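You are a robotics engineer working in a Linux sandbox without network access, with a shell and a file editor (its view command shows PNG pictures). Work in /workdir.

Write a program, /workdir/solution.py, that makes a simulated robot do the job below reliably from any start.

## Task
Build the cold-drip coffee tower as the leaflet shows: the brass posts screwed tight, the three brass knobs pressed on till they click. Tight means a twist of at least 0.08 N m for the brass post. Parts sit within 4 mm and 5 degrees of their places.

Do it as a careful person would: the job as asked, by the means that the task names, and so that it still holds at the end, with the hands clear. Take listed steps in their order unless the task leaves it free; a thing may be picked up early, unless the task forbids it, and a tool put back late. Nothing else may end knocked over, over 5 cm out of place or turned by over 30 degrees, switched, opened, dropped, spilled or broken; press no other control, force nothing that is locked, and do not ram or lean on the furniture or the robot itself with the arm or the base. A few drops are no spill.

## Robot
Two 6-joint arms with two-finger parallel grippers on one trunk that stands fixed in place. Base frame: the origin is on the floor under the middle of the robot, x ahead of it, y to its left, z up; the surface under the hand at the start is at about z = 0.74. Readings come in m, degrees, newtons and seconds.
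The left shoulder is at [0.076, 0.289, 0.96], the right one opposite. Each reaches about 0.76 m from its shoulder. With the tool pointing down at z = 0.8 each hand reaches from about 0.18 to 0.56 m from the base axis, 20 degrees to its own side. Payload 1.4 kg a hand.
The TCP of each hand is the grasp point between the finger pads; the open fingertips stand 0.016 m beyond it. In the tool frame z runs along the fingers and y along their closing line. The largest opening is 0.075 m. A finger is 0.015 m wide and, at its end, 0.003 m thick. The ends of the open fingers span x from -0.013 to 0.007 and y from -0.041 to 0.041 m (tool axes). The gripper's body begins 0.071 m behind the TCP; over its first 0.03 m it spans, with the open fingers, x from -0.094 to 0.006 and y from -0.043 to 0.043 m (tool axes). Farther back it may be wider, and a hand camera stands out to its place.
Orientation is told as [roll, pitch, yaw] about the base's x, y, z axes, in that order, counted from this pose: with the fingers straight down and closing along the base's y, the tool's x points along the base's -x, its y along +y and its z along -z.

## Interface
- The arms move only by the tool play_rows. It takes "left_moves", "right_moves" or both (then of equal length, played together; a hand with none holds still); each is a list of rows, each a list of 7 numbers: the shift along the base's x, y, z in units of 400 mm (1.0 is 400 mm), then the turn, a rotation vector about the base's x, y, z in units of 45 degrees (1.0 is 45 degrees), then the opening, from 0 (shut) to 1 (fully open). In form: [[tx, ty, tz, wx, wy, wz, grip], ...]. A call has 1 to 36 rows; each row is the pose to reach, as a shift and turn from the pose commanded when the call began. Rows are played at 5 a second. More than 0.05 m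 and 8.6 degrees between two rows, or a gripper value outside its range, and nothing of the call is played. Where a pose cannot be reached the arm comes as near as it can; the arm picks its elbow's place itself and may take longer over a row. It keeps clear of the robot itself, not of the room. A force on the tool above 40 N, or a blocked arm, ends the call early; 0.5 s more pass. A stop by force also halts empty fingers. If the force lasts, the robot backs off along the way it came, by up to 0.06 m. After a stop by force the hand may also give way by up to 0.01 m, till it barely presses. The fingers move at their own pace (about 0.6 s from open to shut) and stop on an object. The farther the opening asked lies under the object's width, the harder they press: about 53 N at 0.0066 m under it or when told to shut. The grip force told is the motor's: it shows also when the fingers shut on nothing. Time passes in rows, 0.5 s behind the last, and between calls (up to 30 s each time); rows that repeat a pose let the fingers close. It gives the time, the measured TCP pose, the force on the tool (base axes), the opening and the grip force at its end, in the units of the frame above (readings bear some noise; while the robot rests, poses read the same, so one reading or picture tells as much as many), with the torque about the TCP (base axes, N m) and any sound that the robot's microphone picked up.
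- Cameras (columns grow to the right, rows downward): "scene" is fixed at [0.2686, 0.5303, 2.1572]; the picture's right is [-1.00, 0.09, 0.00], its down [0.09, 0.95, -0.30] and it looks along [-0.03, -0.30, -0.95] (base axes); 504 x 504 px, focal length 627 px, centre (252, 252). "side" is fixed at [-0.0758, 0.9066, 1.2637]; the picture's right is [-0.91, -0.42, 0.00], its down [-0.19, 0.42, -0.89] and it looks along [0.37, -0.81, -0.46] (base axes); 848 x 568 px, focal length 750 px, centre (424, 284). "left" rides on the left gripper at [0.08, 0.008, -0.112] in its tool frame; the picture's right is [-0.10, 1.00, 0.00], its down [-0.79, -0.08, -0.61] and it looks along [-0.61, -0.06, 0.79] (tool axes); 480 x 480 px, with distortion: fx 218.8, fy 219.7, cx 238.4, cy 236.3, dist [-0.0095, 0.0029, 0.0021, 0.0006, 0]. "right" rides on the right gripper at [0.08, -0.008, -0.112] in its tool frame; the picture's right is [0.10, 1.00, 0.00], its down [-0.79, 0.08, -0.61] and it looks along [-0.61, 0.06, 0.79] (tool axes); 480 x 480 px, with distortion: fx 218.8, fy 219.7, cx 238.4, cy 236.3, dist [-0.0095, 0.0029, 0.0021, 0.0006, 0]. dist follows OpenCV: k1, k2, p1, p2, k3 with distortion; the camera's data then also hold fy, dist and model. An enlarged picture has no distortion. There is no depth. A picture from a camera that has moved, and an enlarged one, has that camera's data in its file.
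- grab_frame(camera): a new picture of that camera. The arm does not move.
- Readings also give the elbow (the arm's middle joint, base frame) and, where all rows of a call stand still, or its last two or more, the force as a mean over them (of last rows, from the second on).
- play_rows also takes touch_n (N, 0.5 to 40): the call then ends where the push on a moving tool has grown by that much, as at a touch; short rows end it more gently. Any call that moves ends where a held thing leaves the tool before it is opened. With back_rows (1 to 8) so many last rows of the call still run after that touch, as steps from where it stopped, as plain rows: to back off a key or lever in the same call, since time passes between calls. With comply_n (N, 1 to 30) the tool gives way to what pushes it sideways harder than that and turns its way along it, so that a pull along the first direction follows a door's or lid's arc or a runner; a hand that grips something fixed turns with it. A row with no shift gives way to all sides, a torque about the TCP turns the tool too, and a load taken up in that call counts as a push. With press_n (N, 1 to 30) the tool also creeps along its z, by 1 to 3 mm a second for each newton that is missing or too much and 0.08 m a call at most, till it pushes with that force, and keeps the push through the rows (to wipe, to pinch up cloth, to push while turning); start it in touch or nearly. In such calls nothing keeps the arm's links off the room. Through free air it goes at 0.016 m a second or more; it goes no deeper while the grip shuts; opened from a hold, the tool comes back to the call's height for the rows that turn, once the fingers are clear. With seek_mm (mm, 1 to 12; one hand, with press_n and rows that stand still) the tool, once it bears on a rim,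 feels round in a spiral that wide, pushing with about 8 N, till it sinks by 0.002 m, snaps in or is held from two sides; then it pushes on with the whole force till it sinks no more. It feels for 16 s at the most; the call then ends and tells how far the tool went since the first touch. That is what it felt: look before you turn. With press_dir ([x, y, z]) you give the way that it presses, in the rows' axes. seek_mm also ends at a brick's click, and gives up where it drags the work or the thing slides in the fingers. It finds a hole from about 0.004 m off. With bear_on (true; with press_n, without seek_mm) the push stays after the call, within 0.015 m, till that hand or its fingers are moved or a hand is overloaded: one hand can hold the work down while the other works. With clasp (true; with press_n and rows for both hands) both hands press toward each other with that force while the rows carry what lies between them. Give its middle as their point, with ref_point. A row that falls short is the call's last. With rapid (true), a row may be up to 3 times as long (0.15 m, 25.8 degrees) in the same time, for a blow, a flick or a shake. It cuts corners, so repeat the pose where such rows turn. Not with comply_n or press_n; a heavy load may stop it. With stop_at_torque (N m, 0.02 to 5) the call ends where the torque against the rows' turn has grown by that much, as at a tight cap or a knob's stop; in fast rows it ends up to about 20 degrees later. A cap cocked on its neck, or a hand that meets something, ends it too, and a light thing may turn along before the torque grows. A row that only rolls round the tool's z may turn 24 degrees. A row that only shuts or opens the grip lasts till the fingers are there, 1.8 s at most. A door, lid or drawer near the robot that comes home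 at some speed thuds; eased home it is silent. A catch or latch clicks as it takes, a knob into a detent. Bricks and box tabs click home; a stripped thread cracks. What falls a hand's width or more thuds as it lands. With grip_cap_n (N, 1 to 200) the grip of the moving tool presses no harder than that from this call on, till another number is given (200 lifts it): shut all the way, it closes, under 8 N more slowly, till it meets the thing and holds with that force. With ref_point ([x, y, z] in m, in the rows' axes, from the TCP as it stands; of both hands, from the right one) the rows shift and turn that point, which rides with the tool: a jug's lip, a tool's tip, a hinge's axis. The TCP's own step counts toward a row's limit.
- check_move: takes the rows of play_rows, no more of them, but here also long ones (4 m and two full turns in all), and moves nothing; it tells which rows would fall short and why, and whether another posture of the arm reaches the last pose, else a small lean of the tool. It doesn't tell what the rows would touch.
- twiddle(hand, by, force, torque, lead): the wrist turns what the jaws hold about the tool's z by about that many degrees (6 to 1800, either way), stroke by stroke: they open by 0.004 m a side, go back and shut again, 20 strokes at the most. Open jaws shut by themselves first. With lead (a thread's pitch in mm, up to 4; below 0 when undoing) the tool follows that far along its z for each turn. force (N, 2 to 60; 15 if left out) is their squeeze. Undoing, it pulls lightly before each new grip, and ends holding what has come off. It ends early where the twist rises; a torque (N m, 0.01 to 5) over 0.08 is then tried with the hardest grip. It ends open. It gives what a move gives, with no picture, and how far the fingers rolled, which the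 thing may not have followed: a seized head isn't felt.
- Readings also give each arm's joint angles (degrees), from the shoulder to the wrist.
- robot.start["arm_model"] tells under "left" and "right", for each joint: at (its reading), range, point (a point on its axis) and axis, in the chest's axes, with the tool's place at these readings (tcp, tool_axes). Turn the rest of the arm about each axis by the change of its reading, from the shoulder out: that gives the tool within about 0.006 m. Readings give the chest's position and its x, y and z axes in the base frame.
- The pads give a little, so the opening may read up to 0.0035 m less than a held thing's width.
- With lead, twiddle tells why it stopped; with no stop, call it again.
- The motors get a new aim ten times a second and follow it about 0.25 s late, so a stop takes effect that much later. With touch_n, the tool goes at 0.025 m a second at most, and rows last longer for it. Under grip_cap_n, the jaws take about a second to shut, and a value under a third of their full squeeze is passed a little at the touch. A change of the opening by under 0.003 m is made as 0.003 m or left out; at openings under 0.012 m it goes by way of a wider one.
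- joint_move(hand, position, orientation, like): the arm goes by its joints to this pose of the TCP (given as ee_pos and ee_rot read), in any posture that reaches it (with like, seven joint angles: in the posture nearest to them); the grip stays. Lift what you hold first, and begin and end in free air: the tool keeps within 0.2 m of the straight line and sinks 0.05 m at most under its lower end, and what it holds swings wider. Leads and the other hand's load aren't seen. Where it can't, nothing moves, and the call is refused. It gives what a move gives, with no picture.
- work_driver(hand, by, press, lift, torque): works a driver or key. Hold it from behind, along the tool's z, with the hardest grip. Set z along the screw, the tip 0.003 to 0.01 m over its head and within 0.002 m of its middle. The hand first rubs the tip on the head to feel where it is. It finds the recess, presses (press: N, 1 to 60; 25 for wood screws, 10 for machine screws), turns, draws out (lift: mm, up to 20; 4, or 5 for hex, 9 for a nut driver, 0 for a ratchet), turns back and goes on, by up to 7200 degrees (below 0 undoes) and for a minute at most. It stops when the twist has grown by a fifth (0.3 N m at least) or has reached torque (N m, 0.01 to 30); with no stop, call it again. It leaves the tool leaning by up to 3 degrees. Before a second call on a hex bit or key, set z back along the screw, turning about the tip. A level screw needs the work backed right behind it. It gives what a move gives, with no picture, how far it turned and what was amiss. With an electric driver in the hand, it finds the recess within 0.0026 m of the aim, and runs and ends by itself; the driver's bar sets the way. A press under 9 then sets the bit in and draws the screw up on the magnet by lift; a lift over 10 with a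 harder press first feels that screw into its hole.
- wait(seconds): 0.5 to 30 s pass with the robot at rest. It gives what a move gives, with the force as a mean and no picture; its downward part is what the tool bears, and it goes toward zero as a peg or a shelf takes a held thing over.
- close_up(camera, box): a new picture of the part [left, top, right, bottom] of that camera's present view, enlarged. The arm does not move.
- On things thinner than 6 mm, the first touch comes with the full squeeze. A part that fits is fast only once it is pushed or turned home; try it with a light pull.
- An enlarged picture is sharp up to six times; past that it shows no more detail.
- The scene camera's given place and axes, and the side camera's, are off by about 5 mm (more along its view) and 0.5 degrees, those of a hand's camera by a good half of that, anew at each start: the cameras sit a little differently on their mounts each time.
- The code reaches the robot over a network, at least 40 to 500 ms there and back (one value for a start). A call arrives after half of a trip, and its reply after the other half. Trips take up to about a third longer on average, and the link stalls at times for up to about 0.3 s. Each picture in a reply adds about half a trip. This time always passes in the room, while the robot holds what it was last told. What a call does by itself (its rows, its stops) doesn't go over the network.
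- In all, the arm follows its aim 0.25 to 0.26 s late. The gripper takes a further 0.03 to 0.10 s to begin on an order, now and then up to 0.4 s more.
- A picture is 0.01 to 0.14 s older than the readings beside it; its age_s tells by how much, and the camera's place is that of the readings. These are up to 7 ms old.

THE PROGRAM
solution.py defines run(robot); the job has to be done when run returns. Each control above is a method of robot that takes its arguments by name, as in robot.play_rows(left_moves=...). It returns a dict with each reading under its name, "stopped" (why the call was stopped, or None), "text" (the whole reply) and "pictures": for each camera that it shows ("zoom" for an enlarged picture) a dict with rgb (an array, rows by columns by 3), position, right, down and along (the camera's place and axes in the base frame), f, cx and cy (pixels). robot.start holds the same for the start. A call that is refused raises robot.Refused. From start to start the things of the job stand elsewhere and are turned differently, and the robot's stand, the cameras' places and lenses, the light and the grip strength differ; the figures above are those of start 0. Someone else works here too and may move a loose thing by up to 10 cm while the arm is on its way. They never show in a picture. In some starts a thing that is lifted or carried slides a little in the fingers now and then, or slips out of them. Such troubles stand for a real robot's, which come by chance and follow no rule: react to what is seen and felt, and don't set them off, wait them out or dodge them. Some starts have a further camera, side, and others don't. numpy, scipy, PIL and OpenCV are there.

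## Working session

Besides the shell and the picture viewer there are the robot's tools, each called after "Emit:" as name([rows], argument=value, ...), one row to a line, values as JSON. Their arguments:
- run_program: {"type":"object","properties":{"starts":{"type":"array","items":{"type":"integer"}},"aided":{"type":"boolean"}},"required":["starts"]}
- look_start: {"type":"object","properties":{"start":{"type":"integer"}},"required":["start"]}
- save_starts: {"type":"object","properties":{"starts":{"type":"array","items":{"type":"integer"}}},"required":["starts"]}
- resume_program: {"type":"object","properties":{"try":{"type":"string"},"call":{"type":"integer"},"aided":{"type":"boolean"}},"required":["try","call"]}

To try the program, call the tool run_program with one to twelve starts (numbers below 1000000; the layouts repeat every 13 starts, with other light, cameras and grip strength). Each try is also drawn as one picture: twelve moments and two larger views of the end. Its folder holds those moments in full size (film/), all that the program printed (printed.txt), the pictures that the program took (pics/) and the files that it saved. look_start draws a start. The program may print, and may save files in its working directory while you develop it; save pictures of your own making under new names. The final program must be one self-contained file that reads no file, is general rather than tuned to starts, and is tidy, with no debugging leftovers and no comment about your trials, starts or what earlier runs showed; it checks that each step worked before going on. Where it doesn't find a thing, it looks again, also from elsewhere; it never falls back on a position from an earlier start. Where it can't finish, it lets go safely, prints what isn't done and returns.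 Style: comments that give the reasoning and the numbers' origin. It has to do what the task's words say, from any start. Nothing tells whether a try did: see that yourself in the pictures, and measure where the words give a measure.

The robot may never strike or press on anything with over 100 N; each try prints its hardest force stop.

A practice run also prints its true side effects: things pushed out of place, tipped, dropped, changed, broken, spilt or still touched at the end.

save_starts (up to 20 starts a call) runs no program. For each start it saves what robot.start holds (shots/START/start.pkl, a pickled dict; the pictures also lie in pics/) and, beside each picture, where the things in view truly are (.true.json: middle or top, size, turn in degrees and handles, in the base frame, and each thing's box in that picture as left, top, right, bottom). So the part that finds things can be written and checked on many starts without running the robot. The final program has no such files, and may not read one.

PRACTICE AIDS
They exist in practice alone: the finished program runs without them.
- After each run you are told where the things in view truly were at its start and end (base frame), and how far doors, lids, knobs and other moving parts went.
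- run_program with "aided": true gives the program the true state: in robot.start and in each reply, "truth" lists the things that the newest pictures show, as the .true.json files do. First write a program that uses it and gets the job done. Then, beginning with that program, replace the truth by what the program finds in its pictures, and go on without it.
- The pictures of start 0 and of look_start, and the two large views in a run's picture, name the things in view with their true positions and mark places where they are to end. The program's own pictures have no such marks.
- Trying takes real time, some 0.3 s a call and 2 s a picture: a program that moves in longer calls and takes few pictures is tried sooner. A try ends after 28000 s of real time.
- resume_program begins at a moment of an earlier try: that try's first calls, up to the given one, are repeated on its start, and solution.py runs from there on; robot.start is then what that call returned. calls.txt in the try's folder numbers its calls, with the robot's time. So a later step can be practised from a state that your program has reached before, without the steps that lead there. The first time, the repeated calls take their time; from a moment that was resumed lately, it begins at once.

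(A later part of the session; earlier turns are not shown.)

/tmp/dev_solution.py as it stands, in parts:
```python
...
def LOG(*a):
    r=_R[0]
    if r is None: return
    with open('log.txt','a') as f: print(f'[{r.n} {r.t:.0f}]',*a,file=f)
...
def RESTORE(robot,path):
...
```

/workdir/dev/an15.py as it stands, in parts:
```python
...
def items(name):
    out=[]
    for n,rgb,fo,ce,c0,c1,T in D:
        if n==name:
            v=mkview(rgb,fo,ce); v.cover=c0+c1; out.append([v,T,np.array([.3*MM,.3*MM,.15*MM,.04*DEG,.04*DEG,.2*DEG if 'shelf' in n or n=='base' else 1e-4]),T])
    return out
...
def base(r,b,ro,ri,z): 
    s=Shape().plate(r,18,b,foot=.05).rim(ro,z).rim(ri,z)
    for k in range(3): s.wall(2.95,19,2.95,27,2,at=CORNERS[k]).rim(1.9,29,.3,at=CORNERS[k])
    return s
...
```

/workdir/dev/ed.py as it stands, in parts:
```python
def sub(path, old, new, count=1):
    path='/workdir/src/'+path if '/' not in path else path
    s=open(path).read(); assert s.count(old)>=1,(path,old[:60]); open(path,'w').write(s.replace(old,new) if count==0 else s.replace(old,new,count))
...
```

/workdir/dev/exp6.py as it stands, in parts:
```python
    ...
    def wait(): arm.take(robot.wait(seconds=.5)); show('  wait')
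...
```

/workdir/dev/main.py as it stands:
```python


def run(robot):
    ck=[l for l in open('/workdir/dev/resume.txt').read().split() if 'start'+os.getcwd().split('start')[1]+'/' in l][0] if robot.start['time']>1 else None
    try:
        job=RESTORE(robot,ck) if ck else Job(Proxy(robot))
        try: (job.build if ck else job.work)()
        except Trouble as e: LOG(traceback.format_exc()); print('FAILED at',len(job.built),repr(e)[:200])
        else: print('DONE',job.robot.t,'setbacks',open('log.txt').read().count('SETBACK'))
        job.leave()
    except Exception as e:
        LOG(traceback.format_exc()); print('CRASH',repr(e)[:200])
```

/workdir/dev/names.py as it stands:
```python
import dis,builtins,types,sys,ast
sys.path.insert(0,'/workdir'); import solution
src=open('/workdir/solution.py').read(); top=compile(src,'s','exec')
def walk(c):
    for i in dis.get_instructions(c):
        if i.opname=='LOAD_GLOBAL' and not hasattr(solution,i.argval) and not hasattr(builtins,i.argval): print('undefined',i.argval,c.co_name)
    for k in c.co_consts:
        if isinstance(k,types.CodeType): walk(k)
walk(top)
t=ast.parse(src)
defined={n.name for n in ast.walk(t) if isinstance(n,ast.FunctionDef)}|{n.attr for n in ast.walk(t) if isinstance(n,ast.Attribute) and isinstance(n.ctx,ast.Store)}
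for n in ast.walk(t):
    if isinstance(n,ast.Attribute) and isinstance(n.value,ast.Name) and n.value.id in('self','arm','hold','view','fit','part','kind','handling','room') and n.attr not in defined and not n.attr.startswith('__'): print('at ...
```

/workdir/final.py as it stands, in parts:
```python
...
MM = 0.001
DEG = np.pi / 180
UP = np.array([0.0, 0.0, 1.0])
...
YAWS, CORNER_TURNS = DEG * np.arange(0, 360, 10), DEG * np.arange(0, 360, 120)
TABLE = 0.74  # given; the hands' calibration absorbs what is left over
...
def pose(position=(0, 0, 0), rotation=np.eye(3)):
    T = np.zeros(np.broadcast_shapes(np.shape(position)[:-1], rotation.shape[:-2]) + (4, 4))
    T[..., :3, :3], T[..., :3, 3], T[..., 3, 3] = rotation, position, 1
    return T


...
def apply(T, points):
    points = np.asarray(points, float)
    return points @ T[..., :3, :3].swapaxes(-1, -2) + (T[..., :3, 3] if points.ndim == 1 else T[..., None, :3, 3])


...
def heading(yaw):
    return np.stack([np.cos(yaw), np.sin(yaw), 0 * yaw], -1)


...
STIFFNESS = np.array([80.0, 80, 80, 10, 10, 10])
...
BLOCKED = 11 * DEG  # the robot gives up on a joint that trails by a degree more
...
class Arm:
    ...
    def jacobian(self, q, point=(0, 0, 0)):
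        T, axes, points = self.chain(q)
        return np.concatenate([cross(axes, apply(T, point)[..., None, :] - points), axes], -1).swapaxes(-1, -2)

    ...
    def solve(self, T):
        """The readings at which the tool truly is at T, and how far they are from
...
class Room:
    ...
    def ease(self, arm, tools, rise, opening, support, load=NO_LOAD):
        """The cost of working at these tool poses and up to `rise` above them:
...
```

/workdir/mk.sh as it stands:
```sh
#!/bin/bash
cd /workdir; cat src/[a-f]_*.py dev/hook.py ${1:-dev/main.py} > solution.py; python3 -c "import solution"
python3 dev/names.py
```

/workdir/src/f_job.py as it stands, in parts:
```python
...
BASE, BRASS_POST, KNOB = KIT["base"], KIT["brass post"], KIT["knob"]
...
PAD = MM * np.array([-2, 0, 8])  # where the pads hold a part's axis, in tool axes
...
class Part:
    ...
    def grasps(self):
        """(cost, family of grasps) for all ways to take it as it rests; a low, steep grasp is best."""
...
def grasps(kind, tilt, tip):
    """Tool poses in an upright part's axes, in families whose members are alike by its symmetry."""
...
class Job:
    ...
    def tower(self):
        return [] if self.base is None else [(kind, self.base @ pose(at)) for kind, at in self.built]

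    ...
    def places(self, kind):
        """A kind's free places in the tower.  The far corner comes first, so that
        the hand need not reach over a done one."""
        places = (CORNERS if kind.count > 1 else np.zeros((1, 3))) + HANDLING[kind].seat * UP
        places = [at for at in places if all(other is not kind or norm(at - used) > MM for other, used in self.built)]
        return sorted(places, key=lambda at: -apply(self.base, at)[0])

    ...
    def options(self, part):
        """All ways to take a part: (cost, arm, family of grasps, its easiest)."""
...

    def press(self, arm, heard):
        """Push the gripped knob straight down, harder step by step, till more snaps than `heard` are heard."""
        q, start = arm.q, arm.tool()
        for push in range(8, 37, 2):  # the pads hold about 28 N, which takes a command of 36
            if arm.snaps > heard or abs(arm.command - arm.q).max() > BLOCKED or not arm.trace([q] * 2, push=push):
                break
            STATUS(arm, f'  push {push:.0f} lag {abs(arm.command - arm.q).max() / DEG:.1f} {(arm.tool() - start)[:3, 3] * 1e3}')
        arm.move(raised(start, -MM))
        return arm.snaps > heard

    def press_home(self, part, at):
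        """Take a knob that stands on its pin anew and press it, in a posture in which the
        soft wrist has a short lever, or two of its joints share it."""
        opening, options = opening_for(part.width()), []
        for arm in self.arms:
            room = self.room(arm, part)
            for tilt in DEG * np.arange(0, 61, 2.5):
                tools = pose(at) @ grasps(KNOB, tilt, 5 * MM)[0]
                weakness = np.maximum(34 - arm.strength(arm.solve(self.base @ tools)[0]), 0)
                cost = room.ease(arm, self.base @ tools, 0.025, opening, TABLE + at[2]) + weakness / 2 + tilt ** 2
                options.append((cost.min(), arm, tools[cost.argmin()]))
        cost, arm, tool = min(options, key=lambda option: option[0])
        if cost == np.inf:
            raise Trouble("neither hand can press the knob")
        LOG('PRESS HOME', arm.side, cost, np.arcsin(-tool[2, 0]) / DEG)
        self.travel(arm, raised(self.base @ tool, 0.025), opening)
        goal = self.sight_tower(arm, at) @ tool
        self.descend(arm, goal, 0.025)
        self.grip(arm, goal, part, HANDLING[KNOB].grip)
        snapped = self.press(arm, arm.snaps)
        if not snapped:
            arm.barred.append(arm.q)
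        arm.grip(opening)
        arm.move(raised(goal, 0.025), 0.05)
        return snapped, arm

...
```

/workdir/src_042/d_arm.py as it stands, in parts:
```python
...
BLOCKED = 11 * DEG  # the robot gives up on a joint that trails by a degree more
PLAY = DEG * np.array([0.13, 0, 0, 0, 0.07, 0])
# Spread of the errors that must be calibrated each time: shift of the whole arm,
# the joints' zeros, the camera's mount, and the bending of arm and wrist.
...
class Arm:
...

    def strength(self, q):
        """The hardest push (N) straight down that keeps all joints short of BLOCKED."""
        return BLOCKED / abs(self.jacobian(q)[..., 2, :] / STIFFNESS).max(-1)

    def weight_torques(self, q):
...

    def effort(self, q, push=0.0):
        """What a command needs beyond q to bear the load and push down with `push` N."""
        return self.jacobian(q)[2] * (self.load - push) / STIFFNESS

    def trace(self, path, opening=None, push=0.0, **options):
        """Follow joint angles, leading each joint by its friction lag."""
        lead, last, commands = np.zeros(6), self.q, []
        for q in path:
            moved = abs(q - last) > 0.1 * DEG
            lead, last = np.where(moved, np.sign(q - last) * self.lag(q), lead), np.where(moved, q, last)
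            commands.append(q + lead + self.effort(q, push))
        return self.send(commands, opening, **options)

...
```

```bash
cd /workdir; cat dev/an91.py; ls runs/030_start126 runs/029_start113; cat src/e_room.py
```

```text
import pickle,numpy as np,sys
np.set_printoptions(precision=1,suppress=True,linewidth=200)
def it(f):
    with open(f,'rb') as o:
        while True:
            try: yield pickle.load(o)
            except EOFError: return
run,a,b=sys.argv[1],int(sys.argv[2]),int(sys.argv[3])
J={}
for n,side,cmd,q,play in it(f'runs/{run}/joints.pkl'): J[n]=(side,cmd,q)
for n,k,kw,r in it(f'runs/{run}/rec.pkl'):
    if a<=n<=b:
        side=kw.get('hand') or ('left' if 'left_moves' in kw else 'right')
        print(n,k[:5],np.array(r[side+'_ee_pos'])*1e3,np.array(r[side+'_joint angles'])[[0,1,3,4,5,6]],'cmd-q',np.degrees(J[n][1]-J[n][2]) if n in J else '', 'F',np.array(r[side+'_wrist_force']),'el',np.array(r[side+'_elbow'])*1e3)
runs/029_start113:
calls.txt
cams0.pkl
cams1.pkl
ck01_139.pkl
ck02_306.pkl
ck03_476.pkl
ck04_600.pkl
ck05_633.pkl
ck06_667.pkl
ck07_699.pkl
ck08_729.pkl
ck09_760.pkl
ck10_793.pkl
ck11_820.pkl
ck12_850.pkl
ck13_912.pkl
ck14_948.pkl
ck15_1067.pkl
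ck16_1101.pkl
dbg
film
film.png
first.pkl
joints.pkl
log.txt
pics
printed.txt
rec.pkl
solution.py

runs/030_start126:
calls.txt
cams0.pkl
ck01_136.pkl
ck02_324.pkl
ck03_479.pkl
ck04_615.pkl
ck05_643.pkl
ck06_672.pkl
ck07_702.pkl
ck08_733.pkl
ck09_764.pkl
ck10_797.pkl
ck11_828.pkl
ck12_861.pkl
ck13_928.pkl
ck14_963.pkl
ck15_1029.pkl
ck16_1057.pkl
dbg
film
film.png
first.pkl
joints.pkl
log.txt
pics
printed.txt
rec.pkl
solution.py


# ---------------------------------------------------------------- free space

CELL, ORIGIN, CELLS = 2 * MM, np.array([-0.2, -0.8]), (560, 800)  # the map's grid
MARGINS = MM * np.array([0, 2, 4, 7, 10, 15, 22, 30])
PLATFORM = np.array([0.16, 0.435, 0.862])  # front, side and top of the robot's own, measured in pictures


def box(x, y, z, counts):
    """Points that fill a box given in mm."""
    return MM * np.stack(np.meshgrid(*map(np.linspace, *zip(x, y, z), counts)), -1).reshape(-1, 3)


def finger_points(opening):
    z = np.linspace(FINGER[0, 0] + 2.5 * MM, FINGER[-1, 0], 12)
    far, thick = (np.interp(-z, -FINGER[:, 0], FINGER[:, k]) for k in (1, 2))
    return np.vstack([np.c_[6.2 * MM + share * (far - 6.2 * MM), side * (opening / 2 + layer * thick), z]
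                      for side in (-1, 1) for share in np.linspace(0, 1, 5) for layer in (0, 1 - 0.5 * share)])


# The rest of the hand in tool axes, from the robot's data and from pictures:
# its body, the wrist behind it, and the camera with its stalk.
HAND = np.vstack([
    box((-94, 8), (-45, 45), (-70, -100), (10, 9, 2)), box((-74, -14), (-30, 30), (-120, -200), (2, 4, 4)),
    apply(pose((0.088, 0, -0.122), rot((0, -0.65, 0))), box((-14, 14), (-24, 24), (-14, 14), (3, 5, 3))),
    box((0, 60), (-8, 8), (-120, -120), (6, 2, 1))])
DECK = Shape()  # the platform as something that hides things
DECK.solids.append(solid(box((-200, 160), (-435, 435), (800, 862), (2, 2, 2))))
BALL = np.vstack([-UP, circle(1, 0, 8)[0], circle(0.7, -0.7, 6)[0]])  # lower half of a unit ball
NO_LOAD = np.zeros((0, 3))


def cell(points):
    index = np.rint((points[..., :2] - ORIGIN) / CELL).astype(int)
    return tuple(np.clip(index[..., k], 0, CELLS[k] - 1) for k in (0, 1))


def cell_points(stride=1):
    """The cells' middles on the table."""
    xy = ORIGIN + CELL * np.moveaxis(np.mgrid[:CELLS[0]:stride, :CELLS[1]:stride], 0, -1)
    return np.dstack([xy, np.full(xy.shape[:2], TABLE)])


def disc(radius):
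    return cv2.getStructuringElement(cv2.MORPH_ELLIPSE, (2 * round(radius / CELL) + 1,) * 2)


def stand_heights(cameras, places):
    """Heights of the leaflet stands: wide colourless areas behind the parts' places
    where no picture shows wood.  None rises faster than 4 in 1 or above 0.29 m."""
    grid = cell_points(2)
    wood, pale = np.zeros((2, *grid.shape[:2]), bool)
    for sights in cameras:
        table = table_tint([view for view, _ in sights])
        for view, _ in sights:
            points = apply(inv(view.pose), grid)
            u = view.pixels(points)
            tint, seen = tints(view.colours(u), table), view.contains(u) & (grid[..., 0] > 0.3)
            seen[seen] = view.uncovered(points[seen])
            wood |= seen & (likeness(tint, BARE) > 0.3)
            pale |= seen & (tint[..., 1] < -0.06) & (tint[..., 2] < -0.1)
    for x, y, _ in places:
        pale &= (grid[..., 0] > x) | (abs(grid[..., 1] - y) > 0.12)
    mask = cv2.medianBlur(cv2.resize(np.uint8(pale & ~wood), CELLS[::-1], interpolation=cv2.INTER_NEAREST), 7)
    _, labels, sizes, _ = cv2.connectedComponentsWithStats(mask)
    mask &= sizes[labels, cv2.CC_STAT_WIDTH] > 0.16 / CELL  # wider than any part
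    mask = np.maximum.accumulate(mask, axis=0)  # what lies behind them is avoided, too
    mask = cv2.morphologyEx(mask, cv2.MORPH_OPEN, disc(0.04))
    # The leaflet's drawings of wooden parts leave notches up to 0.22 m wide.
    mask = cv2.dilate(cv2.morphologyEx(mask, cv2.MORPH_CLOSE, np.ones((1, 131))), disc(4 * MM))
    return TABLE + np.minimum(4 * CELL * cv2.distanceTransform(mask, cv2.DIST_L2, 3), 0.29)


class Room:
    """How high things stand at each spot, and how far an arm keeps from them."""

    def __init__(self, ground, things):
        self.heights = heights = ground.astype(np.float32)
        grid = cell_points()
        for kind, T in things:
            reach = kind.radius + kind.height * np.sin(lean_of(T)) + CELL
            window = tuple(slice(a, b + 1) for a, b in zip(cell(T[:3, 3] - reach), cell(T[:3, 3] + reach)))
            for planes in kind.bulk.solids:
                planes = planes @ inv(T)
                rise = np.where(abs(planes[:, 2]) < 1e-6, 1e-6, planes[:, 2])
                z = (CELL / 4 - grid[window][..., :2] @ planes[:, :2].T - planes[:, 3]) / rise
                top, bottom = z[..., rise > 0].min(-1), z[..., rise < 0].max(-1)
                heights[window] = np.maximum(heights[window], np.where(top > bottom, top, 0))
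        self.grown = np.stack([cv2.dilate(heights, disc(margin)) for margin in MARGINS])

    def gap(self, points, support=0.0):
        """The widest margin that all points keep from what is higher than `support`;
        below 0 if one is inside something."""
        heights = self.grown[(slice(None), *cell(points))]
        above = np.where(heights > support + 2 * MM, points[..., 2] - heights, 1).min(-1)
        count = (np.moveaxis(above, 0, -1) > MARGINS).sum(-1)
        return np.where(count, MARGINS[count - 1], np.minimum(above[0], -MM))

    def clearance(self, arm, q, opening, support=0.0, load=NO_LOAD):
        """The gap for the arm at q; only the fingers and their load may come close to `support`."""
        T, (_, axes, p) = arm.tool(q), arm.chain(q)
        motor = p[..., 4, :] + 0.02 * arm.axes[4].sum() * axes[..., 4, :]
        links = np.stack([motor, p[..., 3, :], (2 * p[..., 3, :] + p[..., 2, :]) / 3], -2)
        links = (links[..., None, :] + 0.05 * BALL).reshape(*q.shape[:-1], -1, 3)
        return np.minimum(self.gap(apply(T, np.vstack([finger_points(opening), load])), support),
                          self.gap(np.concatenate([apply(T, HAND), links], -2)))

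    def ease(self, arm, tools, rise, opening, support, load=NO_LOAD):
        """The cost of working at these tool poses and up to `rise` above them:
        about 1 for an awkward pose, infinite for an impossible one."""
        q, slack = arm.solve(tools)
        slack = np.minimum(slack, arm.solve(raised(tools, rise))[1])
        cost, fit = np.full(slack.shape, np.inf), slack > 1.5 * DEG
        if fit.any():
            q = q[fit]
            gap = self.clearance(arm, q, opening, support, load)
            # The robot refuses poses at which the hand, as read, is within 10 to 20 mm of its platform.
            read = apply(arm.chain(q)[0], np.vstack([finger_points(opening), HAND]))
            near = np.maximum(0.022 - norm(np.maximum(abs(read) - PLATFORM, 0), axis=-1).min(-1), 0)
            cost[fit] = (np.where(gap > 0, (6 * MM / (abs(gap) + MM)) ** 2, np.inf) + (near / (5 * MM)) ** 2
                         + np.exp(1 - slack[fit] / (7 * DEG)) + 0.15 * norm((q - NEUTRAL)[:, 4:], axis=1) ** 2
                         + 8 * sum(abs(q - barred).max(-1) < 12 * DEG for barred in arm.barred))
        return cost

    def route(self, arm, goal, opening, load):
        """Joint angles to pass on the way to `goal`: the shortest way that keeps
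        30 mm clear, over poses above and behind both ends; else the clearest."""
        def gap(a, b):
            count = 3 + int(abs(b - a).max() / (1.5 * DEG))
            return self.clearance(arm, np.linspace(a, b, count), opening, load=load).min()

        def exits(q):
            T = arm.tool(q)
            inward = -heading(arm.bearing(T[:3, 3]))
            shifts = [dz * UP + dr * inward for dz in (0.03, 0.06, 0.1, 0.15, 0.22) for dr in (0, 0.05, 0.11, 0.2)]
            options, slack = arm.solve(pose(shifts) @ T)
            own = gap(q, q)
            options = [(o, gap(q, o)) for o in options[slack > 0]]
            # Leaving an end costs nothing as long as the way is no tighter than the end itself.
            return [(q, 1.0)] + [(o, 1.0 if g >= min(own, 15 * MM) else g) for o, g in options]

        ways = [(a, b, min(ga, gb)) for (a, ga), (b, gb) in product(exits(arm.q), exits(goal))]
        ways.sort(key=lambda way: norm(np.diff([arm.q, way[0], way[1], goal], axis=0), axis=1).sum())
        best, widest = None, -np.inf
        for a, b, ends in ways:
            if ends > widest and min(gap(a, a), gap(b, b)) > widest and (found := min(ends, gap(a, b))) > widest:
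                best, widest = [a, b, goal], found
        return best, widest
```

```bash
cd /workdir; python3 dev/an91.py 030_start126 912 922; python3 dev/an91.py 039_start152 1027 1039; python3 dev/an91.py 039_start152 962 968; cat dev/lib.py | head -40
```

```text
912 play_ [569.7 -46.9 967.1] [ 37.4  50.5  47.   49.9 140.4  45.7] cmd-q [-0.1  0.   0.1 -0.1 -0.  -0.1] F [5.3 4.2 1.6] el [ 238.  -164.1 1127.9]
913 play_ [568.9 -44.8 963.3] [ 37.4  50.6  47.3  49.8 139.8  45.9] cmd-q [-0.1  2.9  1.6  4.  -3.5 -0.1] F [-4.7 -5.   5.6] el [ 238.  -163.9 1127. ]
914 play_ [567.5 -46.4 963.1] [ 37.3  50.6  47.   50.5 139.6  45.8] cmd-q [ 0.   2.7  1.8  4.8 -3.8 -0.3] F [-2.  -1.7  6. ] el [ 238.1 -164.1 1128.1]
915 play_ [567.4 -45.2 962.6] [ 37.4  50.6  47.1  50.4 139.5  46. ] cmd-q [-0.1  3.5  2.7  4.7 -4.8 -0.1] F [ 0.9  1.4 10.2] el [ 238.1 -164.1 1127. ]
916 play_ [567.3 -45.3 962. ] [ 37.4  50.6  47.2  50.4 139.3  45.9] cmd-q [-0.   4.3  2.6  5.7 -5.6 -0.3] F [ 0.3 -0.1 10.1] el [ 238.1 -164.1 1127. ]
917 play_ [568.5 -44.3 960.8] [ 37.4  50.9  47.   50.1 139.2  45.8] cmd-q [ 0.   4.7  3.3  7.  -6.6 -0.2] F [ 3.1  1.6 12.9] el [ 238.9 -164.  1125.9]
918 play_ [568.2 -44.  959.8] [ 37.4  50.9  47.1  50.  139.1  45.8] cmd-q [-0.   5.5  4.2  8.  -7.5 -0.2] F [ 3.8  3.3 15.6] el [ 239.  -163.1 1126. ]
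919 play_ [567.6 -43.7 959.2] [ 37.4  51.   47.1  50.2 139.   45.8] cmd-q [-0.1  6.2  4.2  8.8 -8.5  0.2] F [-1.9 -4.1 13.7] el [ 239.  -163.1 1126. ]
920 play_ [567.5 -44.5 956.9] [ 37.3  50.9  47.7  49.9 138.9  45.8] cmd-q [ 0.   7.1  4.1 10.1 -9.4 -0.1] F [ 3.6  1.9 18. ] el [ 238.8 -163.9 1126.8]
921 play_ [570.9 -44.8 964.4] [ 37.4  50.8  47.   49.3 140.4  46.2] cmd-q [ -0.1   7.9   5.2  12.2 -11.9  -0.5] F [2.9 2.4 3.8] el [ 237.9 -163.  1127. ]
922 joint [570.9 -44.7 964.8] [ 37.4  50.9  46.9  49.4 140.5  46.2] cmd-q  F [-4.6 -5.8  0.1] el [ 237.9 -163.  1127. ]
1027 play_ [491.9   7.5 964.2] [ 40.6  44.9  49.   64.  122.4  53.6] cmd-q [-0.1  0.  -0.   0.1  0.   0. ] F [ 1.3 -1.2  0.3] el [ 216.8  166.1 1147. ]
1028 play_ [492.    7.6 962.1] [ 40.5  44.9  49.4  63.8 122.1  53.5] cmd-q [ 0.1  2.8  1.4  3.2 -2.2  0.1] F [ 3.4 -3.7  8.9] el [ 216.8  166.1 1147. ]
1029 play_ [489.9   7.2 961.5] [ 40.7  45.   49.1  64.3 122.1  53.5] cmd-q [ 0.2  3.4  1.6  3.9 -2.3  0.1] F [-3.   4.1  4.2] el [ 217.   165.  1146.9]
1030 play_ [490.5   7.6 961.5] [ 40.6  45.1  49.   64.4 122.   53.7] cmd-q [ 0.   3.1  2.2  3.5 -2.9 -0.1] F [-0.7  1.4  7.3] el [ 216.9  164.9 1145.9]
1031 play_ [490.3   7.1 960.7] [ 40.6  45.   49.4  64.  122.   53.6] cmd-q [-0.   3.9  2.7  4.6 -3.5 -0.4] F [ 3.7 -3.2 13.2] el [ 217.1  165.  1146.8]
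1032 play_ [489.    7.1 960.3] [ 40.7  45.   49.4  64.3 122.1  53.7] cmd-q [-0.1  4.6  2.7  5.6 -4.2 -0.1] F [ 2.  -1.1 12.9] el [ 217.1  165.  1146.8]
1033 play_ [490.    8.9 959.2] [ 40.5  45.1  49.4  64.4 122.   53.6] cmd-q [-0.2  5.2  3.1  5.7 -4.7 -0.4] F [-4.4  3.  11.4] el [ 216.8  165.2 1145.9]
1034 play_ [488.5   6.4 959. ] [ 40.8  45.3  49.1  64.6 122.   53.7] cmd-q [ 0.1  5.7  3.9  6.2 -5.4 -0.1] F [ 0.2  0.4 15.2] el [ 217.1  164.  1146. ]
1035 play_ [488.7   8.9 956.6] [ 40.6  45.1  50.   64.1 121.9  53.6] cmd-q [-0.3  6.7  3.9  7.4 -5.9 -0.4] F [ 2.6 -1.3 19.1] el [ 217.   165.  1146.1]
1036 play_ [488.4   8.5 956.5] [ 40.7  45.1  49.9  64.2 121.9  53.6] cmd-q [-0.   7.4  3.9  8.6 -6.5 -0.1] F [-0.2  0.2 19.1] el [ 217.   165.  1146.1]
1037 play_ [488.    8.  956.1] [ 40.7  45.4  49.6  64.5 121.9  53.8] cmd-q [-0.1  7.9  4.7  8.5 -7.2 -0.3] F [-2.6  3.4 19.8] el [ 218.   164.  1146.1]
1038 play_ [488.3   8.3 954.2] [ 40.6  45.4  50.   64.2 121.8  53.7] cmd-q [-0.   8.6  4.8  9.5 -7.7 -0.5] F [ 0.5 -1.6 21.9] el [ 218.   165.1 1146. ]
1039 play_ [493.4   9.1 963.8] [ 40.4  44.8  49.4  63.7 122.6  53.8] cmd-q [-0.3 -0.9 -0.5 -0.4  0.3 -0.6] F [ 1.5 -1.9 -0.3] el [ 217.2  166.2 1147.1]
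962 play_ [576.5 -52.8 969.8] [25.8 45.5 49.2 46.9 88.6 -8.4] cmd-q [ 0.1  1.1 -0.5  0.5  0.1 -0.1] F [2.6 2.2 1.5] el [ 247.1 -209.1 1145. ]
963 play_ [575.7 -53.  966.9] [25.8 45.9 48.8 47.5 88.5 -8.4] cmd-q [0.  2.6 2.4 4.5 0.  0.1] F [0.7 0.8 7.4] el [ 248.9 -208.9 1144.1]
964 play_ [575.5 -53.3 966.6] [25.8 45.4 49.8 46.7 88.5 -8.4] cmd-q [ 0.   2.9  2.4  6.  -0.   0.2] F [ 5.   2.9 10.1] el [ 247.1 -209.  1145.1]
965 play_ [573.9 -53.9 965.2] [25.8 46.1 48.6 48.1 88.4 -8.4] cmd-q [0.  4.  3.1 7.1 0.1 0.2] F [-5.8 -2.6  6.7] el [ 248.9 -209.  1143. ]
966 play_ [573.4 -53.4 964.9] [25.9 45.4 50.  46.9 88.5 -8.3] cmd-q [-0.1  4.5  3.2  8.4  0.3  0.2] F [ 4.5  1.5 13.3] el [ 247.  -208.9 1145.1]
967 play_ [573.5 -53.2 962.8] [25.8 45.7 49.8 47.2 88.3 -8.3] cmd-q [ 0.   5.9  3.  10.1  0.1  0.2] F [-4.8 -2.3 11.8] el [ 247.9 -209.  1143.8]
968 play_ [577.2 -53.3 969.2] [25.8 45.5 49.3 46.7 88.8 -8.4] cmd-q [ 0.  -1.2 -0.4 -0.9  0.2 -0. ] F [-8.1 -4.6 -4.7] el [ 247.1 -209.2 1145. ]
import glob as _g
for _f in sorted(_g.glob('/workdir/src/[a-z]_*.py'))+['/workdir/dev/hook.py']: exec(compile(open(_f).read(),_f,'exec'))
NAMES={'tower base':'base','glass carafe':'carafe','grounds cup':'cup','drip screen':'screen','blue water tank':'tank','tank lid':'lid','brass knob':'knob'}
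def tpose(t):
    n=NAMES.get(t['name'],t['name']); T=upright((*t['centre'][:2],t['foot_top_z'][0]),(t['yaw']+90)*DEG)
    if n=='base' or 'shelf' in n: T=T@pose((-.015,0,0))
    return n,T
def mkview(rgb,focal,centre):
    return View(dict(rgb=rgb,f=focal[0],fy=focal[1],cx=centre[0]+.5,cy=centre[1]+.5,right=[1,0,0],down=[0,1,0],along=[0,0,1],position=[0,0,0]))
def fit_dims(make,par,items,rounds=4,spans=(1.2,.8,.5),free=None):
    """items: [view,T,leeway,prior]; par in mm"""
    names=free or list(par)
    for rd in range(rounds):
        A=np.eye(len(names))/2.**2; g=np.zeros(len(names)); S=make(**par); qs=[]
        for it in items:
            v,T,lee,prior=it[:4]
            f=v.refine(S,T,lee,spans=spans,prior=prior); it[1]=T=f.T; qs.append(f.score)
            P,W,u,n=v.edges(S,T); eye=inv(T)[:3,3]; P0=S.edges(eye)[0]
            idx=np.linalg.norm(P[:,None]-P0[None],axis=2).argmin(1)
            sc=v.focal[0]*MM/apply(T,P)[:,2]; sp=np.maximum(spans[0]*sc,1.5); r,st=v.nearest_edges(u,n,sp)
            w=W*st**2/(4*((.15*sc)**2+.16))/(1+(2*r/sp)**2)**2
            Jp=np.stack([((v.pixels(apply(T@nudge(e*1e-5),P))-u)*n).sum(1)/1e-5 for e in np.eye(6)],1); cols=[]
            for k in names:
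                P1=make(**dict(par,**{k:par[k]+1e-4})).edges(eye)[0]
                cols.append(((v.pixels(apply(T,P1[idx]))-u)*n).sum(1)/1e-4 if len(P1)==len(P0) else 0*r)
            Js=np.stack(cols,1); Pi=np.diag(1/np.array(lee)**2)
            Hi=np.linalg.inv(Jp.T@(Jp*w[:,None])+Pi); C=Js.T@(Jp*w[:,None])
            A+=Js.T@(Js*w[:,None])-C@Hi@C.T; g+=Js.T@(w*r)-C@Hi@(Jp.T@(w*r)-Pi@offset(prior,T))
        for k,x in zip(names,np.linalg.solve(A,g)): par[k]+=float(x)
    print({k:round(par[k],2) for k in names},'q',round(np.mean(qs),3),'sd',np.sqrt(np.diag(np.linalg.inv(A))))
    return par
import json
def loadpic(p):
    d=json.load(open(p+'.json')); d['rgb']=cv2.imread(p+'.png')[:,:,::-1].copy(); return d
def truth(n):
    out={}
    for m in (n%13,n%13+13):
        for f in _g.glob(f'/workdir/shots/{m}/pics/*.true.json'):
            t=json.load(open(f)); t=t if isinstance(t,list) else t['things']
            for x in t:
```

```bash
cd /workdir; cat src/a_geom.py | sed -n 1,126p
```

```text
"""Build the cold-drip coffee tower in the leaflet's order.

Every part has a model of its edges, which is fitted to enlarged pictures.  The
arms' readings are off by millimetres and degrees, so each arm is first calibrated
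by looking at the tower's base.  A part is then found again from close by, gripped,
seen in the hand together with the tower, lowered gently and inspected in its place.
Brass posts are turned till the twist shows, knobs pressed till the snap is heard.
After a setback the hands are freed, the table is searched anew and the step repeated.
"""
from contextlib import suppress
from copy import copy
from itertools import combinations, product

import cv2
import numpy as np
from numpy.linalg import LinAlgError, inv, norm
from scipy.linalg import block_diag
from scipy.optimize import least_squares
from scipy.spatial import ConvexHull
from scipy.spatial.transform import Rotation

MM = 0.001
DEG = np.pi / 180
UP = np.array([0.0, 0.0, 1.0])
DOWN = np.diag([-1.0, 1.0, -1.0])  # tool axes at roll = pitch = yaw = 0
YAWS, CORNER_TURNS = DEG * np.arange(0, 360, 10), DEG * np.arange(0, 360, 120)
TABLE = 0.74  # given; the hands' calibration absorbs what is left over


class Trouble(Exception):
    """A step did not work out."""


class Lost(Trouble):
    """A part is not where it should be."""


class TowerLost(Lost):
    """The tower is not where it should be."""


# --------------------------------------------------------------------- poses
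# Poses are 4 x 4 matrices; most helpers also take whole arrays of them.

def rot(vector):
    vector = np.asarray(vector, float)
    if vector.ndim == 1:
        return cv2.Rodrigues(vector)[0]
    return Rotation.from_rotvec(np.nan_to_num(vector).reshape(-1, 3)).as_matrix().reshape(*vector.shape, 3)


def rotvec(matrix):
    return Rotation.from_matrix(matrix).as_rotvec()


def pose(position=(0, 0, 0), rotation=np.eye(3)):
    T = np.zeros(np.broadcast_shapes(np.shape(position)[:-1], rotation.shape[:-2]) + (4, 4))
    T[..., :3, :3], T[..., :3, 3], T[..., 3, 3] = rotation, position, 1
    return T


def upright(position=(0, 0, 0), yaw=0.0):
    return pose(position, rot(np.multiply.outer(yaw, UP)))


def apply(T, points):
    points = np.asarray(points, float)
    return points @ T[..., :3, :3].swapaxes(-1, -2) + (T[..., :3, 3] if points.ndim == 1 else T[..., None, :3, 3])


def nudge(d):
    """The pose for a shift d[:3] and a turn d[3:]."""
    return pose(d[..., :3], rot(d[..., 3:]))


def offset(A, B):
    """Shift and turn from A to B in A's axes: B = A @ nudge(offset(A, B))."""
    D = inv(A) @ B
    return np.r_[D[:3, 3], rotvec(D[:3, :3])]


def raised(T, dz):
    return pose(np.multiply.outer(dz, UP)) @ T


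def turned(T, centre, yaw):
    """T turned about the plumb line through `centre`."""
    return upright(centre, yaw) @ pose(-centre) @ T


def yaw_of(T):
    return np.arctan2(T[1, 0] - T[0, 1], T[0, 0] + T[1, 1])


def lean_of(T):
    return np.arccos(np.clip(T[..., 2, 2], -1, 1))


def levelled(T, z=None):
    return upright((T[0, 3], T[1, 3], T[2, 3] if z is None else z), yaw_of(T))


def wrap(angle, period=2 * np.pi):
    return (angle + period / 2) % period - period / 2


def heading(yaw):
    return np.stack([np.cos(yaw), np.sin(yaw), 0 * yaw], -1)


def tool_pose(position, yaw, tilt):
    """Fingers pointing down and, by `tilt`, toward `yaw`; they close level."""
    return upright(position, yaw) @ pose(rotation=rot(np.multiply.outer(tilt, (0, -1, 0))) @ DOWN)


def unit(v):
    return v / (norm(v, axis=-1, keepdims=True) + 1e-12)


def apart(A, B):
    """Level distance between two poses."""
    return norm(A[:2, 3] - B[:2, 3])


def cross(a, b):
    return a[..., [1, 2, 0]] * b[..., [2, 0, 1]] - a[..., [2, 0, 1]] * b[..., [1, 2, 0]]
```

```bash
cd /workdir; cat > dev/an100.py <<'E'
exec(open('/workdir/dev/lib.py').read())
job=RESTORE(None,'runs/039_start152/'+[f for f in os.listdir('runs/039_start152') if f.startswith('ck12')][0])
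at=job.places(KNOB)[0]; print(apply(job.base,at), job.base[:3,3])
for shift in (0,0.01):
  job.base=pose((shift,0,0))@job.base
  for arm in job.arms:
    room=job.room(arm)
    for c in (0,.1,.15,.2):
        rows=[]
        for tilt in DEG*np.arange(-20,86,2.5):
            tools=job.base@pose(at)@grasps(KNOB,tilt,5*MM)[0]
            q,slack=arm.solve(tools)
            e=room.ease(arm,tools,0.025,0.033,TABLE+at[2])
            dirs=np.vstack([UP*-1+r*heading(YAWS) for r in (0,c/2,c)])
            J=arm.jacobian(q,PAD)[:,:3]/STIFFNESS
            S=BLOCKED/abs(np.einsum('dk,nkj->ndj',dirs,J)).max(-1)
            for k in np.flatnonzero(e<8): rows.append((S[k].max(),tilt/DEG,YAWS[k]/DEG,e[k],*(q[k]/DEG)))
        rows.sort(reverse=True)
        if rows:
            print(arm.side,c); print(np.array(rows[:3]).round(1)); print(np.array([r for r in rows if r[3]<2][:2]).round(1))
E
python3 dev/an100.py
```

```text
[ 0.58 -0.05  0.94] [ 0.53 -0.04  0.74]
left 0
[[ 21.4  85.  270.    1.6  19.1  66.4  40.5  12.3   9.1 -31. ]
 [ 20.3  82.5  40.    2.6  49.9  65.2  39.9  18.6 166.6  34. ]
 [ 17.   72.5 280.    1.1  21.4  59.2  43.5  27.4  26.2 -39. ]]
[[ 21.4  85.  270.    1.6  19.1  66.4  40.5  12.3   9.1 -31. ]
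 [ 17.   72.5 280.    1.1  21.4  59.2  43.5  27.4  26.2 -39. ]]
left 0.1
[[ 22.5  85.  270.    1.6  19.1  66.4  40.5  12.3   9.1 -31. ]
 [ 21.1  82.5  40.    2.6  49.9  65.2  39.9  18.6 166.6  34. ]
 [ 19.1  72.5 280.    1.1  21.4  59.2  43.5  27.4  26.2 -39. ]]
[[ 22.5  85.  270.    1.6  19.1  66.4  40.5  12.3   9.1 -31. ]
 [ 19.1  72.5 280.    1.1  21.4  59.2  43.5  27.4  26.2 -39. ]]
left 0.15
[[ 22.5  85.  270.    1.6  19.1  66.4  40.5  12.3   9.1 -31. ]
 [ 21.5  82.5  40.    2.6  49.9  65.2  39.9  18.6 166.6  34. ]
 [ 19.9  72.5 280.    1.1  21.4  59.2  43.5  27.4  26.2 -39. ]]
[[ 22.5  85.  270.    1.6  19.1  66.4  40.5  12.3   9.1 -31. ]
 [ 19.9  72.5 280.    1.1  21.4  59.2  43.5  27.4  26.2 -39. ]]
left 0.2
[[ 22.9  85.  270.    1.6  19.1  66.4  40.5  12.3   9.1 -31. ]
 [ 21.7  82.5  40.    2.6  49.9  65.2  39.9  18.6 166.6  34. ]
 [ 20.3  70.   30.    1.1  47.3  58.3  43.4  29.4 149.3  37.9]]
[[ 22.9  85.  270.    1.6  19.1  66.4  40.5  12.3   9.1 -31. ]
 [ 20.3  70.   30.    1.1  47.3  58.3  43.4  29.4 149.3  37.9]]
right 0
[[ 19.8  82.5 100.    1.2   9.5  48.4  71.    7.1  13.3 -42.6]
 [ 19.5  55.  340.    1.8  37.4  52.5  42.5  54.5 140.6  49.3]
 [ 19.2  47.5 350.    0.9  34.5  48.4  47.2  50.3 128.3  38.7]]
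[[ 19.8  82.5 100.    1.2   9.5  48.4  71.    7.1  13.3 -42.6]
 [ 19.5  55.  340.    1.8  37.4  52.5  42.5  54.5 140.6  49.3]]
right 0.1
[[ 24.1  47.5 350.    0.9  34.5  48.4  47.2  50.3 128.3  38.7]
 [ 22.7  55.   90.    0.8  15.5  48.9  49.5  48.1  43.5 -55.1]
 [ 22.6  50.  350.    0.6  35.1  46.1  52.6  45.2 130.4  37.9]]
[[ 24.1  47.5 350.    0.9  34.5  48.4  47.2  50.3 128.3  38.7]
 [ 22.7  55.   90.    0.8  15.5  48.9  49.5  48.1  43.5 -55.1]]
right 0.15
[[ 26.7  47.5 350.    0.9  34.5  48.4  47.2  50.3 128.3  38.7]
 [ 25.3  37.5  10.    1.7  30.   48.7  43.4  52.4 109.1  19.8]
 [ 24.9  45.   80.    1.2  19.   48.8  45.6  51.6  57.9 -45.9]]
[[ 26.7  47.5 350.    0.9  34.5  48.4  47.2  50.3 128.3  38.7]
 [ 25.3  37.5  10.    1.7  30.   48.7  43.4  52.4 109.1  19.8]]
right 0.2
[[ 28.   47.5 350.    0.9  34.5  48.4  47.2  50.3 128.3  38.7]
 [ 27.8  42.5   0.    0.8  32.2  46.8  48.5  48.7 118.4  28.9]
 [ 27.7  37.5  10.    1.7  30.   48.7  43.4  52.4 109.1  19.8]]
[[ 28.   47.5 350.    0.9  34.5  48.4  47.2  50.3 128.3  38.7]
 [ 27.8  42.5   0.    0.8  32.2  46.8  48.5  48.7 118.4  28.9]]
left 0
[[ 19.5  82.5  40.    3.9  49.1  67.9  35.   19.  165.9  32.2]
 [ 16.7  75.  280.    1.3  20.6  61.3  41.8  23.3  24.1 -36. ]
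 [ 16.2  77.5 280.    0.8  20.3  59.5  48.   14.3  22.5 -31.8]]
[[ 16.7  75.  280.    1.3  20.6  61.3  41.8  23.3  24.1 -36. ]
 [ 16.2  77.5 280.    0.8  20.3  59.5  48.   14.3  22.5 -31.8]]
left 0.1
[[ 21.   82.5  40.    3.9  49.1  67.9  35.   19.  165.9  32.2]
 [ 18.8  75.  280.    1.3  20.6  61.3  41.8  23.3  24.1 -36. ]
 [ 18.1  70.   30.    2.3  46.6  61.1  38.2  30.9 148.7  36.9]]
[[ 18.8  75.  280.    1.3  20.6  61.3  41.8  23.3  24.1 -36. ]
 [ 18.   77.5 280.    0.8  20.3  59.5  48.   14.3  22.5 -31.8]]
left 0.15
[[ 21.2  82.5  40.    3.9  49.1  67.9  35.   19.  165.9  32.2]
 [ 19.6  75.  280.    1.3  20.6  61.3  41.8  23.3  24.1 -36. ]
 [ 19.3  70.   30.    2.3  46.6  61.1  38.2  30.9 148.7  36.9]]
[[ 19.6  75.  280.    1.3  20.6  61.3  41.8  23.3  24.1 -36. ]
 [ 19.   77.5 280.    0.8  20.3  59.5  48.   14.3  22.5 -31.8]]
left 0.2
[[ 21.4  82.5  40.    3.9  49.1  67.9  35.   19.  165.9  32.2]
 [ 20.2  75.  280.    1.3  20.6  61.3  41.8  23.3  24.1 -36. ]
 [ 19.9  70.   30.    2.3  46.6  61.1  38.2  30.9 148.7  36.9]]
[[ 20.2  75.  280.    1.3  20.6  61.3  41.8  23.3  24.1 -36. ]
 [ 19.5  77.5 280.    0.8  20.3  59.5  48.   14.3  22.5 -31.8]]
right 0
[[ 19.6  82.5 100.    1.2   9.3  51.   66.2   9.8  13.1 -43.1]
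 [ 19.1  57.5 340.    1.7  37.3  53.5  42.4  51.3 142.5  47.4]
 [ 18.9  85.  100.    1.3   9.   50.4  71.6  -5.   11.5 -33.4]]
[[ 19.6  82.5 100.    1.2   9.3  51.   66.2   9.8  13.1 -43.1]
 [ 19.1  57.5 340.    1.7  37.3  53.5  42.4  51.3 142.5  47.4]]
right 0.1
[[ 23.7  47.5 350.    2.4  33.9  51.7  41.3  52.5 128.   38. ]
 [ 22.2  50.  350.    0.9  34.5  48.9  47.7  46.9 130.   37.2]
 [ 21.9  57.5 340.    1.7  37.3  53.5  42.4  51.3 142.5  47.4]]
[[ 22.2  50.  350.    0.9  34.5  48.9  47.7  46.9 130.   37.2]
 [ 21.9  57.5 340.    1.7  37.3  53.5  42.4  51.3 142.5  47.4]]
right 0.15
[[ 26.2  47.5 350.    2.4  33.9  51.7  41.3  52.5 128.   38. ]
 [ 24.9  50.  350.    0.9  34.5  48.9  47.7  46.9 130.   37.2]
 [ 24.4  42.5   0.    1.8  31.6  50.1  42.6  51.  118.   28.4]]
[[ 24.9  50.  350.    0.9  34.5  48.9  47.7  46.9 130.   37.2]
 [ 24.4  42.5   0.    1.8  31.6  50.1  42.6  51.  118.   28.4]]
right 0.2
[[ 27.6  47.5 350.    2.4  33.9  51.7  41.3  52.5 128.   38. ]
 [ 27.4  42.5   0.    1.8  31.6  50.1  42.6  51.  118.   28.4]
 [ 26.7  50.  350.    0.9  34.5  48.9  47.7  46.9 130.   37.2]]
[[ 27.4  42.5   0.    1.8  31.6  50.1  42.6  51.  118.   28.4]
 [ 26.7  50.  350.    0.9  34.5  48.9  47.7  46.9 130.   37.2]]
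```

```bash
cd /workdir; cat > /tmp/e1.py <<'E'
exec(open('dev/ed.py').read())
sub('d_arm.py','''    def strength(self, q):
        """The hardest push (N) straight down that keeps all joints short of BLOCKED."""
        return BLOCKED / abs(self.jacobian(q)[..., 2, :] / STIFFNESS).max(-1)
''','''    def strength(self, q):
        """The hardest push (N) along each of the THRUSTS that keeps all joints short of BLOCKED."""
        return BLOCKED / abs(THRUSTS @ self.jacobian(q)[..., :3, :] / STIFFNESS).max(-1)
''')
sub('d_arm.py','''PLAY = DEG * np.array([0.13, 0, 0, 0, 0.07, 0])
''','''# Ways to push down.  A slant shortens the soft wrist's lever.  At 0.15 a push on the tower's top meets
# the table 9 mm outside the base, where 30 N have half the moment that would tip the 9 N tower.
THRUSTS = np.vstack([-UP, 0.15 * heading(YAWS) - UP])
PLAY = DEG * np.array([0.13, 0, 0, 0, 0.07, 0])
''')
sub('d_arm.py','''    def effort(self, q, push=0.0):
        """What a command needs beyond q to bear the load and push down with `push` N."""
        return self.jacobian(q)[2] * (self.load - push) / STIFFNESS

    def trace(self, path, opening=None, push=0.0, **options):''','''    def effort(self, q, force=0.0):
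        """What a command needs beyond q to bear the load and exert a force."""
        return (self.load * UP + force) @ self.jacobian(q)[:3] / STIFFNESS

    def trace(self, path, opening=None, push=0.0, thrust=-UP, **options):''')
sub('d_arm.py','self.effort(q, push))','self.effort(q, push * thrust))')
sub('f_job.py','''    def press(self, arm, heard):
        """Push the gripped knob straight down, harder step by step, till more snaps than `heard` are heard."""
        q, start = arm.q, arm.tool()
        for push in range(8, 37, 2):  # the pads hold about 28 N, which takes a command of 36
            if arm.snaps > heard or abs(arm.command - arm.q).max() > BLOCKED or not arm.trace([q] * 2, push=push):
                break
''','''    def press(self, arm, heard, thrust=-UP):
        """Push the gripped knob down, harder step by step, till more snaps than `heard` are heard."""
        q, start = arm.q, arm.tool()
        for push in range(8, 37, 2):  # the pads hold about 28 N, which takes a command of 36
            if arm.snaps > heard or abs(arm.command - arm.q).max() > BLOCKED:
                break
            if not arm.trace([q] * 2, push=push, thrust=thrust):
                break
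''')
sub('f_job.py','''                weakness = np.maximum(34 - arm.strength(arm.solve(self.base @ tools)[0]), 0)
                cost = room.ease(arm, self.base @ tools, 0.025, opening, TABLE + at[2]) + weakness / 2 + tilt ** 2
                options.append((cost.min(), arm, tools[cost.argmin()]))
        cost, arm, tool = min(options, key=lambda option: option[0])
''','''                weakness = np.maximum(34 - arm.strength(arm.solve(self.base @ tools)[0]), 0) / 2
                weakness += 10 * norm(THRUSTS[:, :2], axis=1)  # a slant only where it gains over 3 N
                cost = room.ease(arm, self.base @ tools, 0.025, opening, TABLE + at[2]) + weakness.min(1) + tilt ** 2
                options.append((cost.min(), arm, tools[cost.argmin()], THRUSTS[weakness[cost.argmin()].argmin()]))
        cost, arm, tool, thrust = min(options, key=lambda option: option[0])
''')
sub('f_job.py',"LOG('PRESS HOME', arm.side, cost, np.arcsin(-tool[2, 0]) / DEG)","LOG('PRESS HOME', arm.side, cost, np.arcsin(-tool[2, 0]) / DEG, thrust)")
sub('f_job.py','snapped = self.press(arm, arm.snaps)','snapped = self.press(arm, arm.snaps, thrust)')
E
python3 /tmp/e1.py; grep -n "effort(" src/*.py; cat dev/ed.py; cat dev/m_41.py | head -30
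```

```text
src/d_arm.py:155:        self.jump(self.q + self.effort(self.q))
src/d_arm.py:203:    def effort(self, q, force=0.0):
src/d_arm.py:213:            commands.append(q + lead + self.effort(q, push * thrust))
src/d_arm.py:250:            self.send([self.q + step + way * (lag + PLAY) + abs(way) * self.play + extra + self.effort(self.q)])
def sub(path, old, new, count=1):
    path='/workdir/src/'+path if '/' not in path else path
    s=open(path).read(); assert s.count(old)>=1,(path,old[:60]); open(path,'w').write(s.replace(old,new) if count==0 else s.replace(old,new,count))
def between(path, a, b, new):
    path='/workdir/src/'+path if '/' not in path else path
    s=open(path).read(); i=s.index(a); j=s.index(b,i) if b else len(s); open(path,'w').write(s[:i]+new+s[j:])


def run(robot):
    import glob
    job=RESTORE(robot,glob.glob('/workdir/runs/017_start41/ck01_*')[0]); job.robot.n=145
    arm=job.arms[0]; arm.command=None; arm.take(robot.wait(seconds=.5)); arm.opening=arm.width
    P,Ts,_=pickle.load(open(sorted(glob.glob('/workdir/runs/017_start41/dbg/0145*.pkl'))[0],'rb')); job.base=base=levelled(P@Ts[0][0],TABLE)
    at=max(CORNERS,key=lambda a:apply(base,a)[0])+.018*UP
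    part=min((p for p in job.loose if p.kind is BRASS_POST),key=lambda p:p.T[1,3]); job.loose.append(Part(BRASS_POST,base@pose(at)))
    goal=arm.tool(DEG*np.array([41.88,59.96,30.1,77.89,119.83,75.21])); home=arm.tool()
    for k in range(2):
        job.travel(arm,goal,.03); print('end',arm.q/DEG,(arm.command-arm.q)/DEG)
        for j in range(3):
            job.base=base; T=job.sight_tower(arm,at+.03*UP); print(arm.q/DEG,offset(base@pose(at),T@pose(at))*U6)
            if j==1: arm.take(robot.wait(seconds=1))
        job.base=base; job.travel(arm,home)
```

```bash
cd /workdir; cat > dev/m_178.py <<'E'


def run(robot):
    s=robot.start
    print({k:v for k,v in s.items() if k.startswith('right') or k in('heard','stopped')})
    def show(tag):
        robot.wait(seconds=.6)
        r=robot.close_up(camera='right',box=[150,130,330,310]); cv2.imwrite(f'my_{tag}.png',r['pictures']['zoom']['rgb'][:,:,::-1])
        print(tag,[{k:t[k] for k in t if k!='box'} for t in r.get('truth',[]) if 'knob' in t['name']])
        r=robot.grab_frame(camera='right'); cv2.imwrite(f'my_{tag}_all.png',r['pictures']['right']['rgb'][:,:,::-1])
    show('a')
    r=robot.play_rows(right_moves=[[0,0,0,0,0,0,27/75]]); print(r['text'][:600])
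    show('b')
E
./mk.sh dev/m_178.py
```

```text
attr? fit any 1144
```

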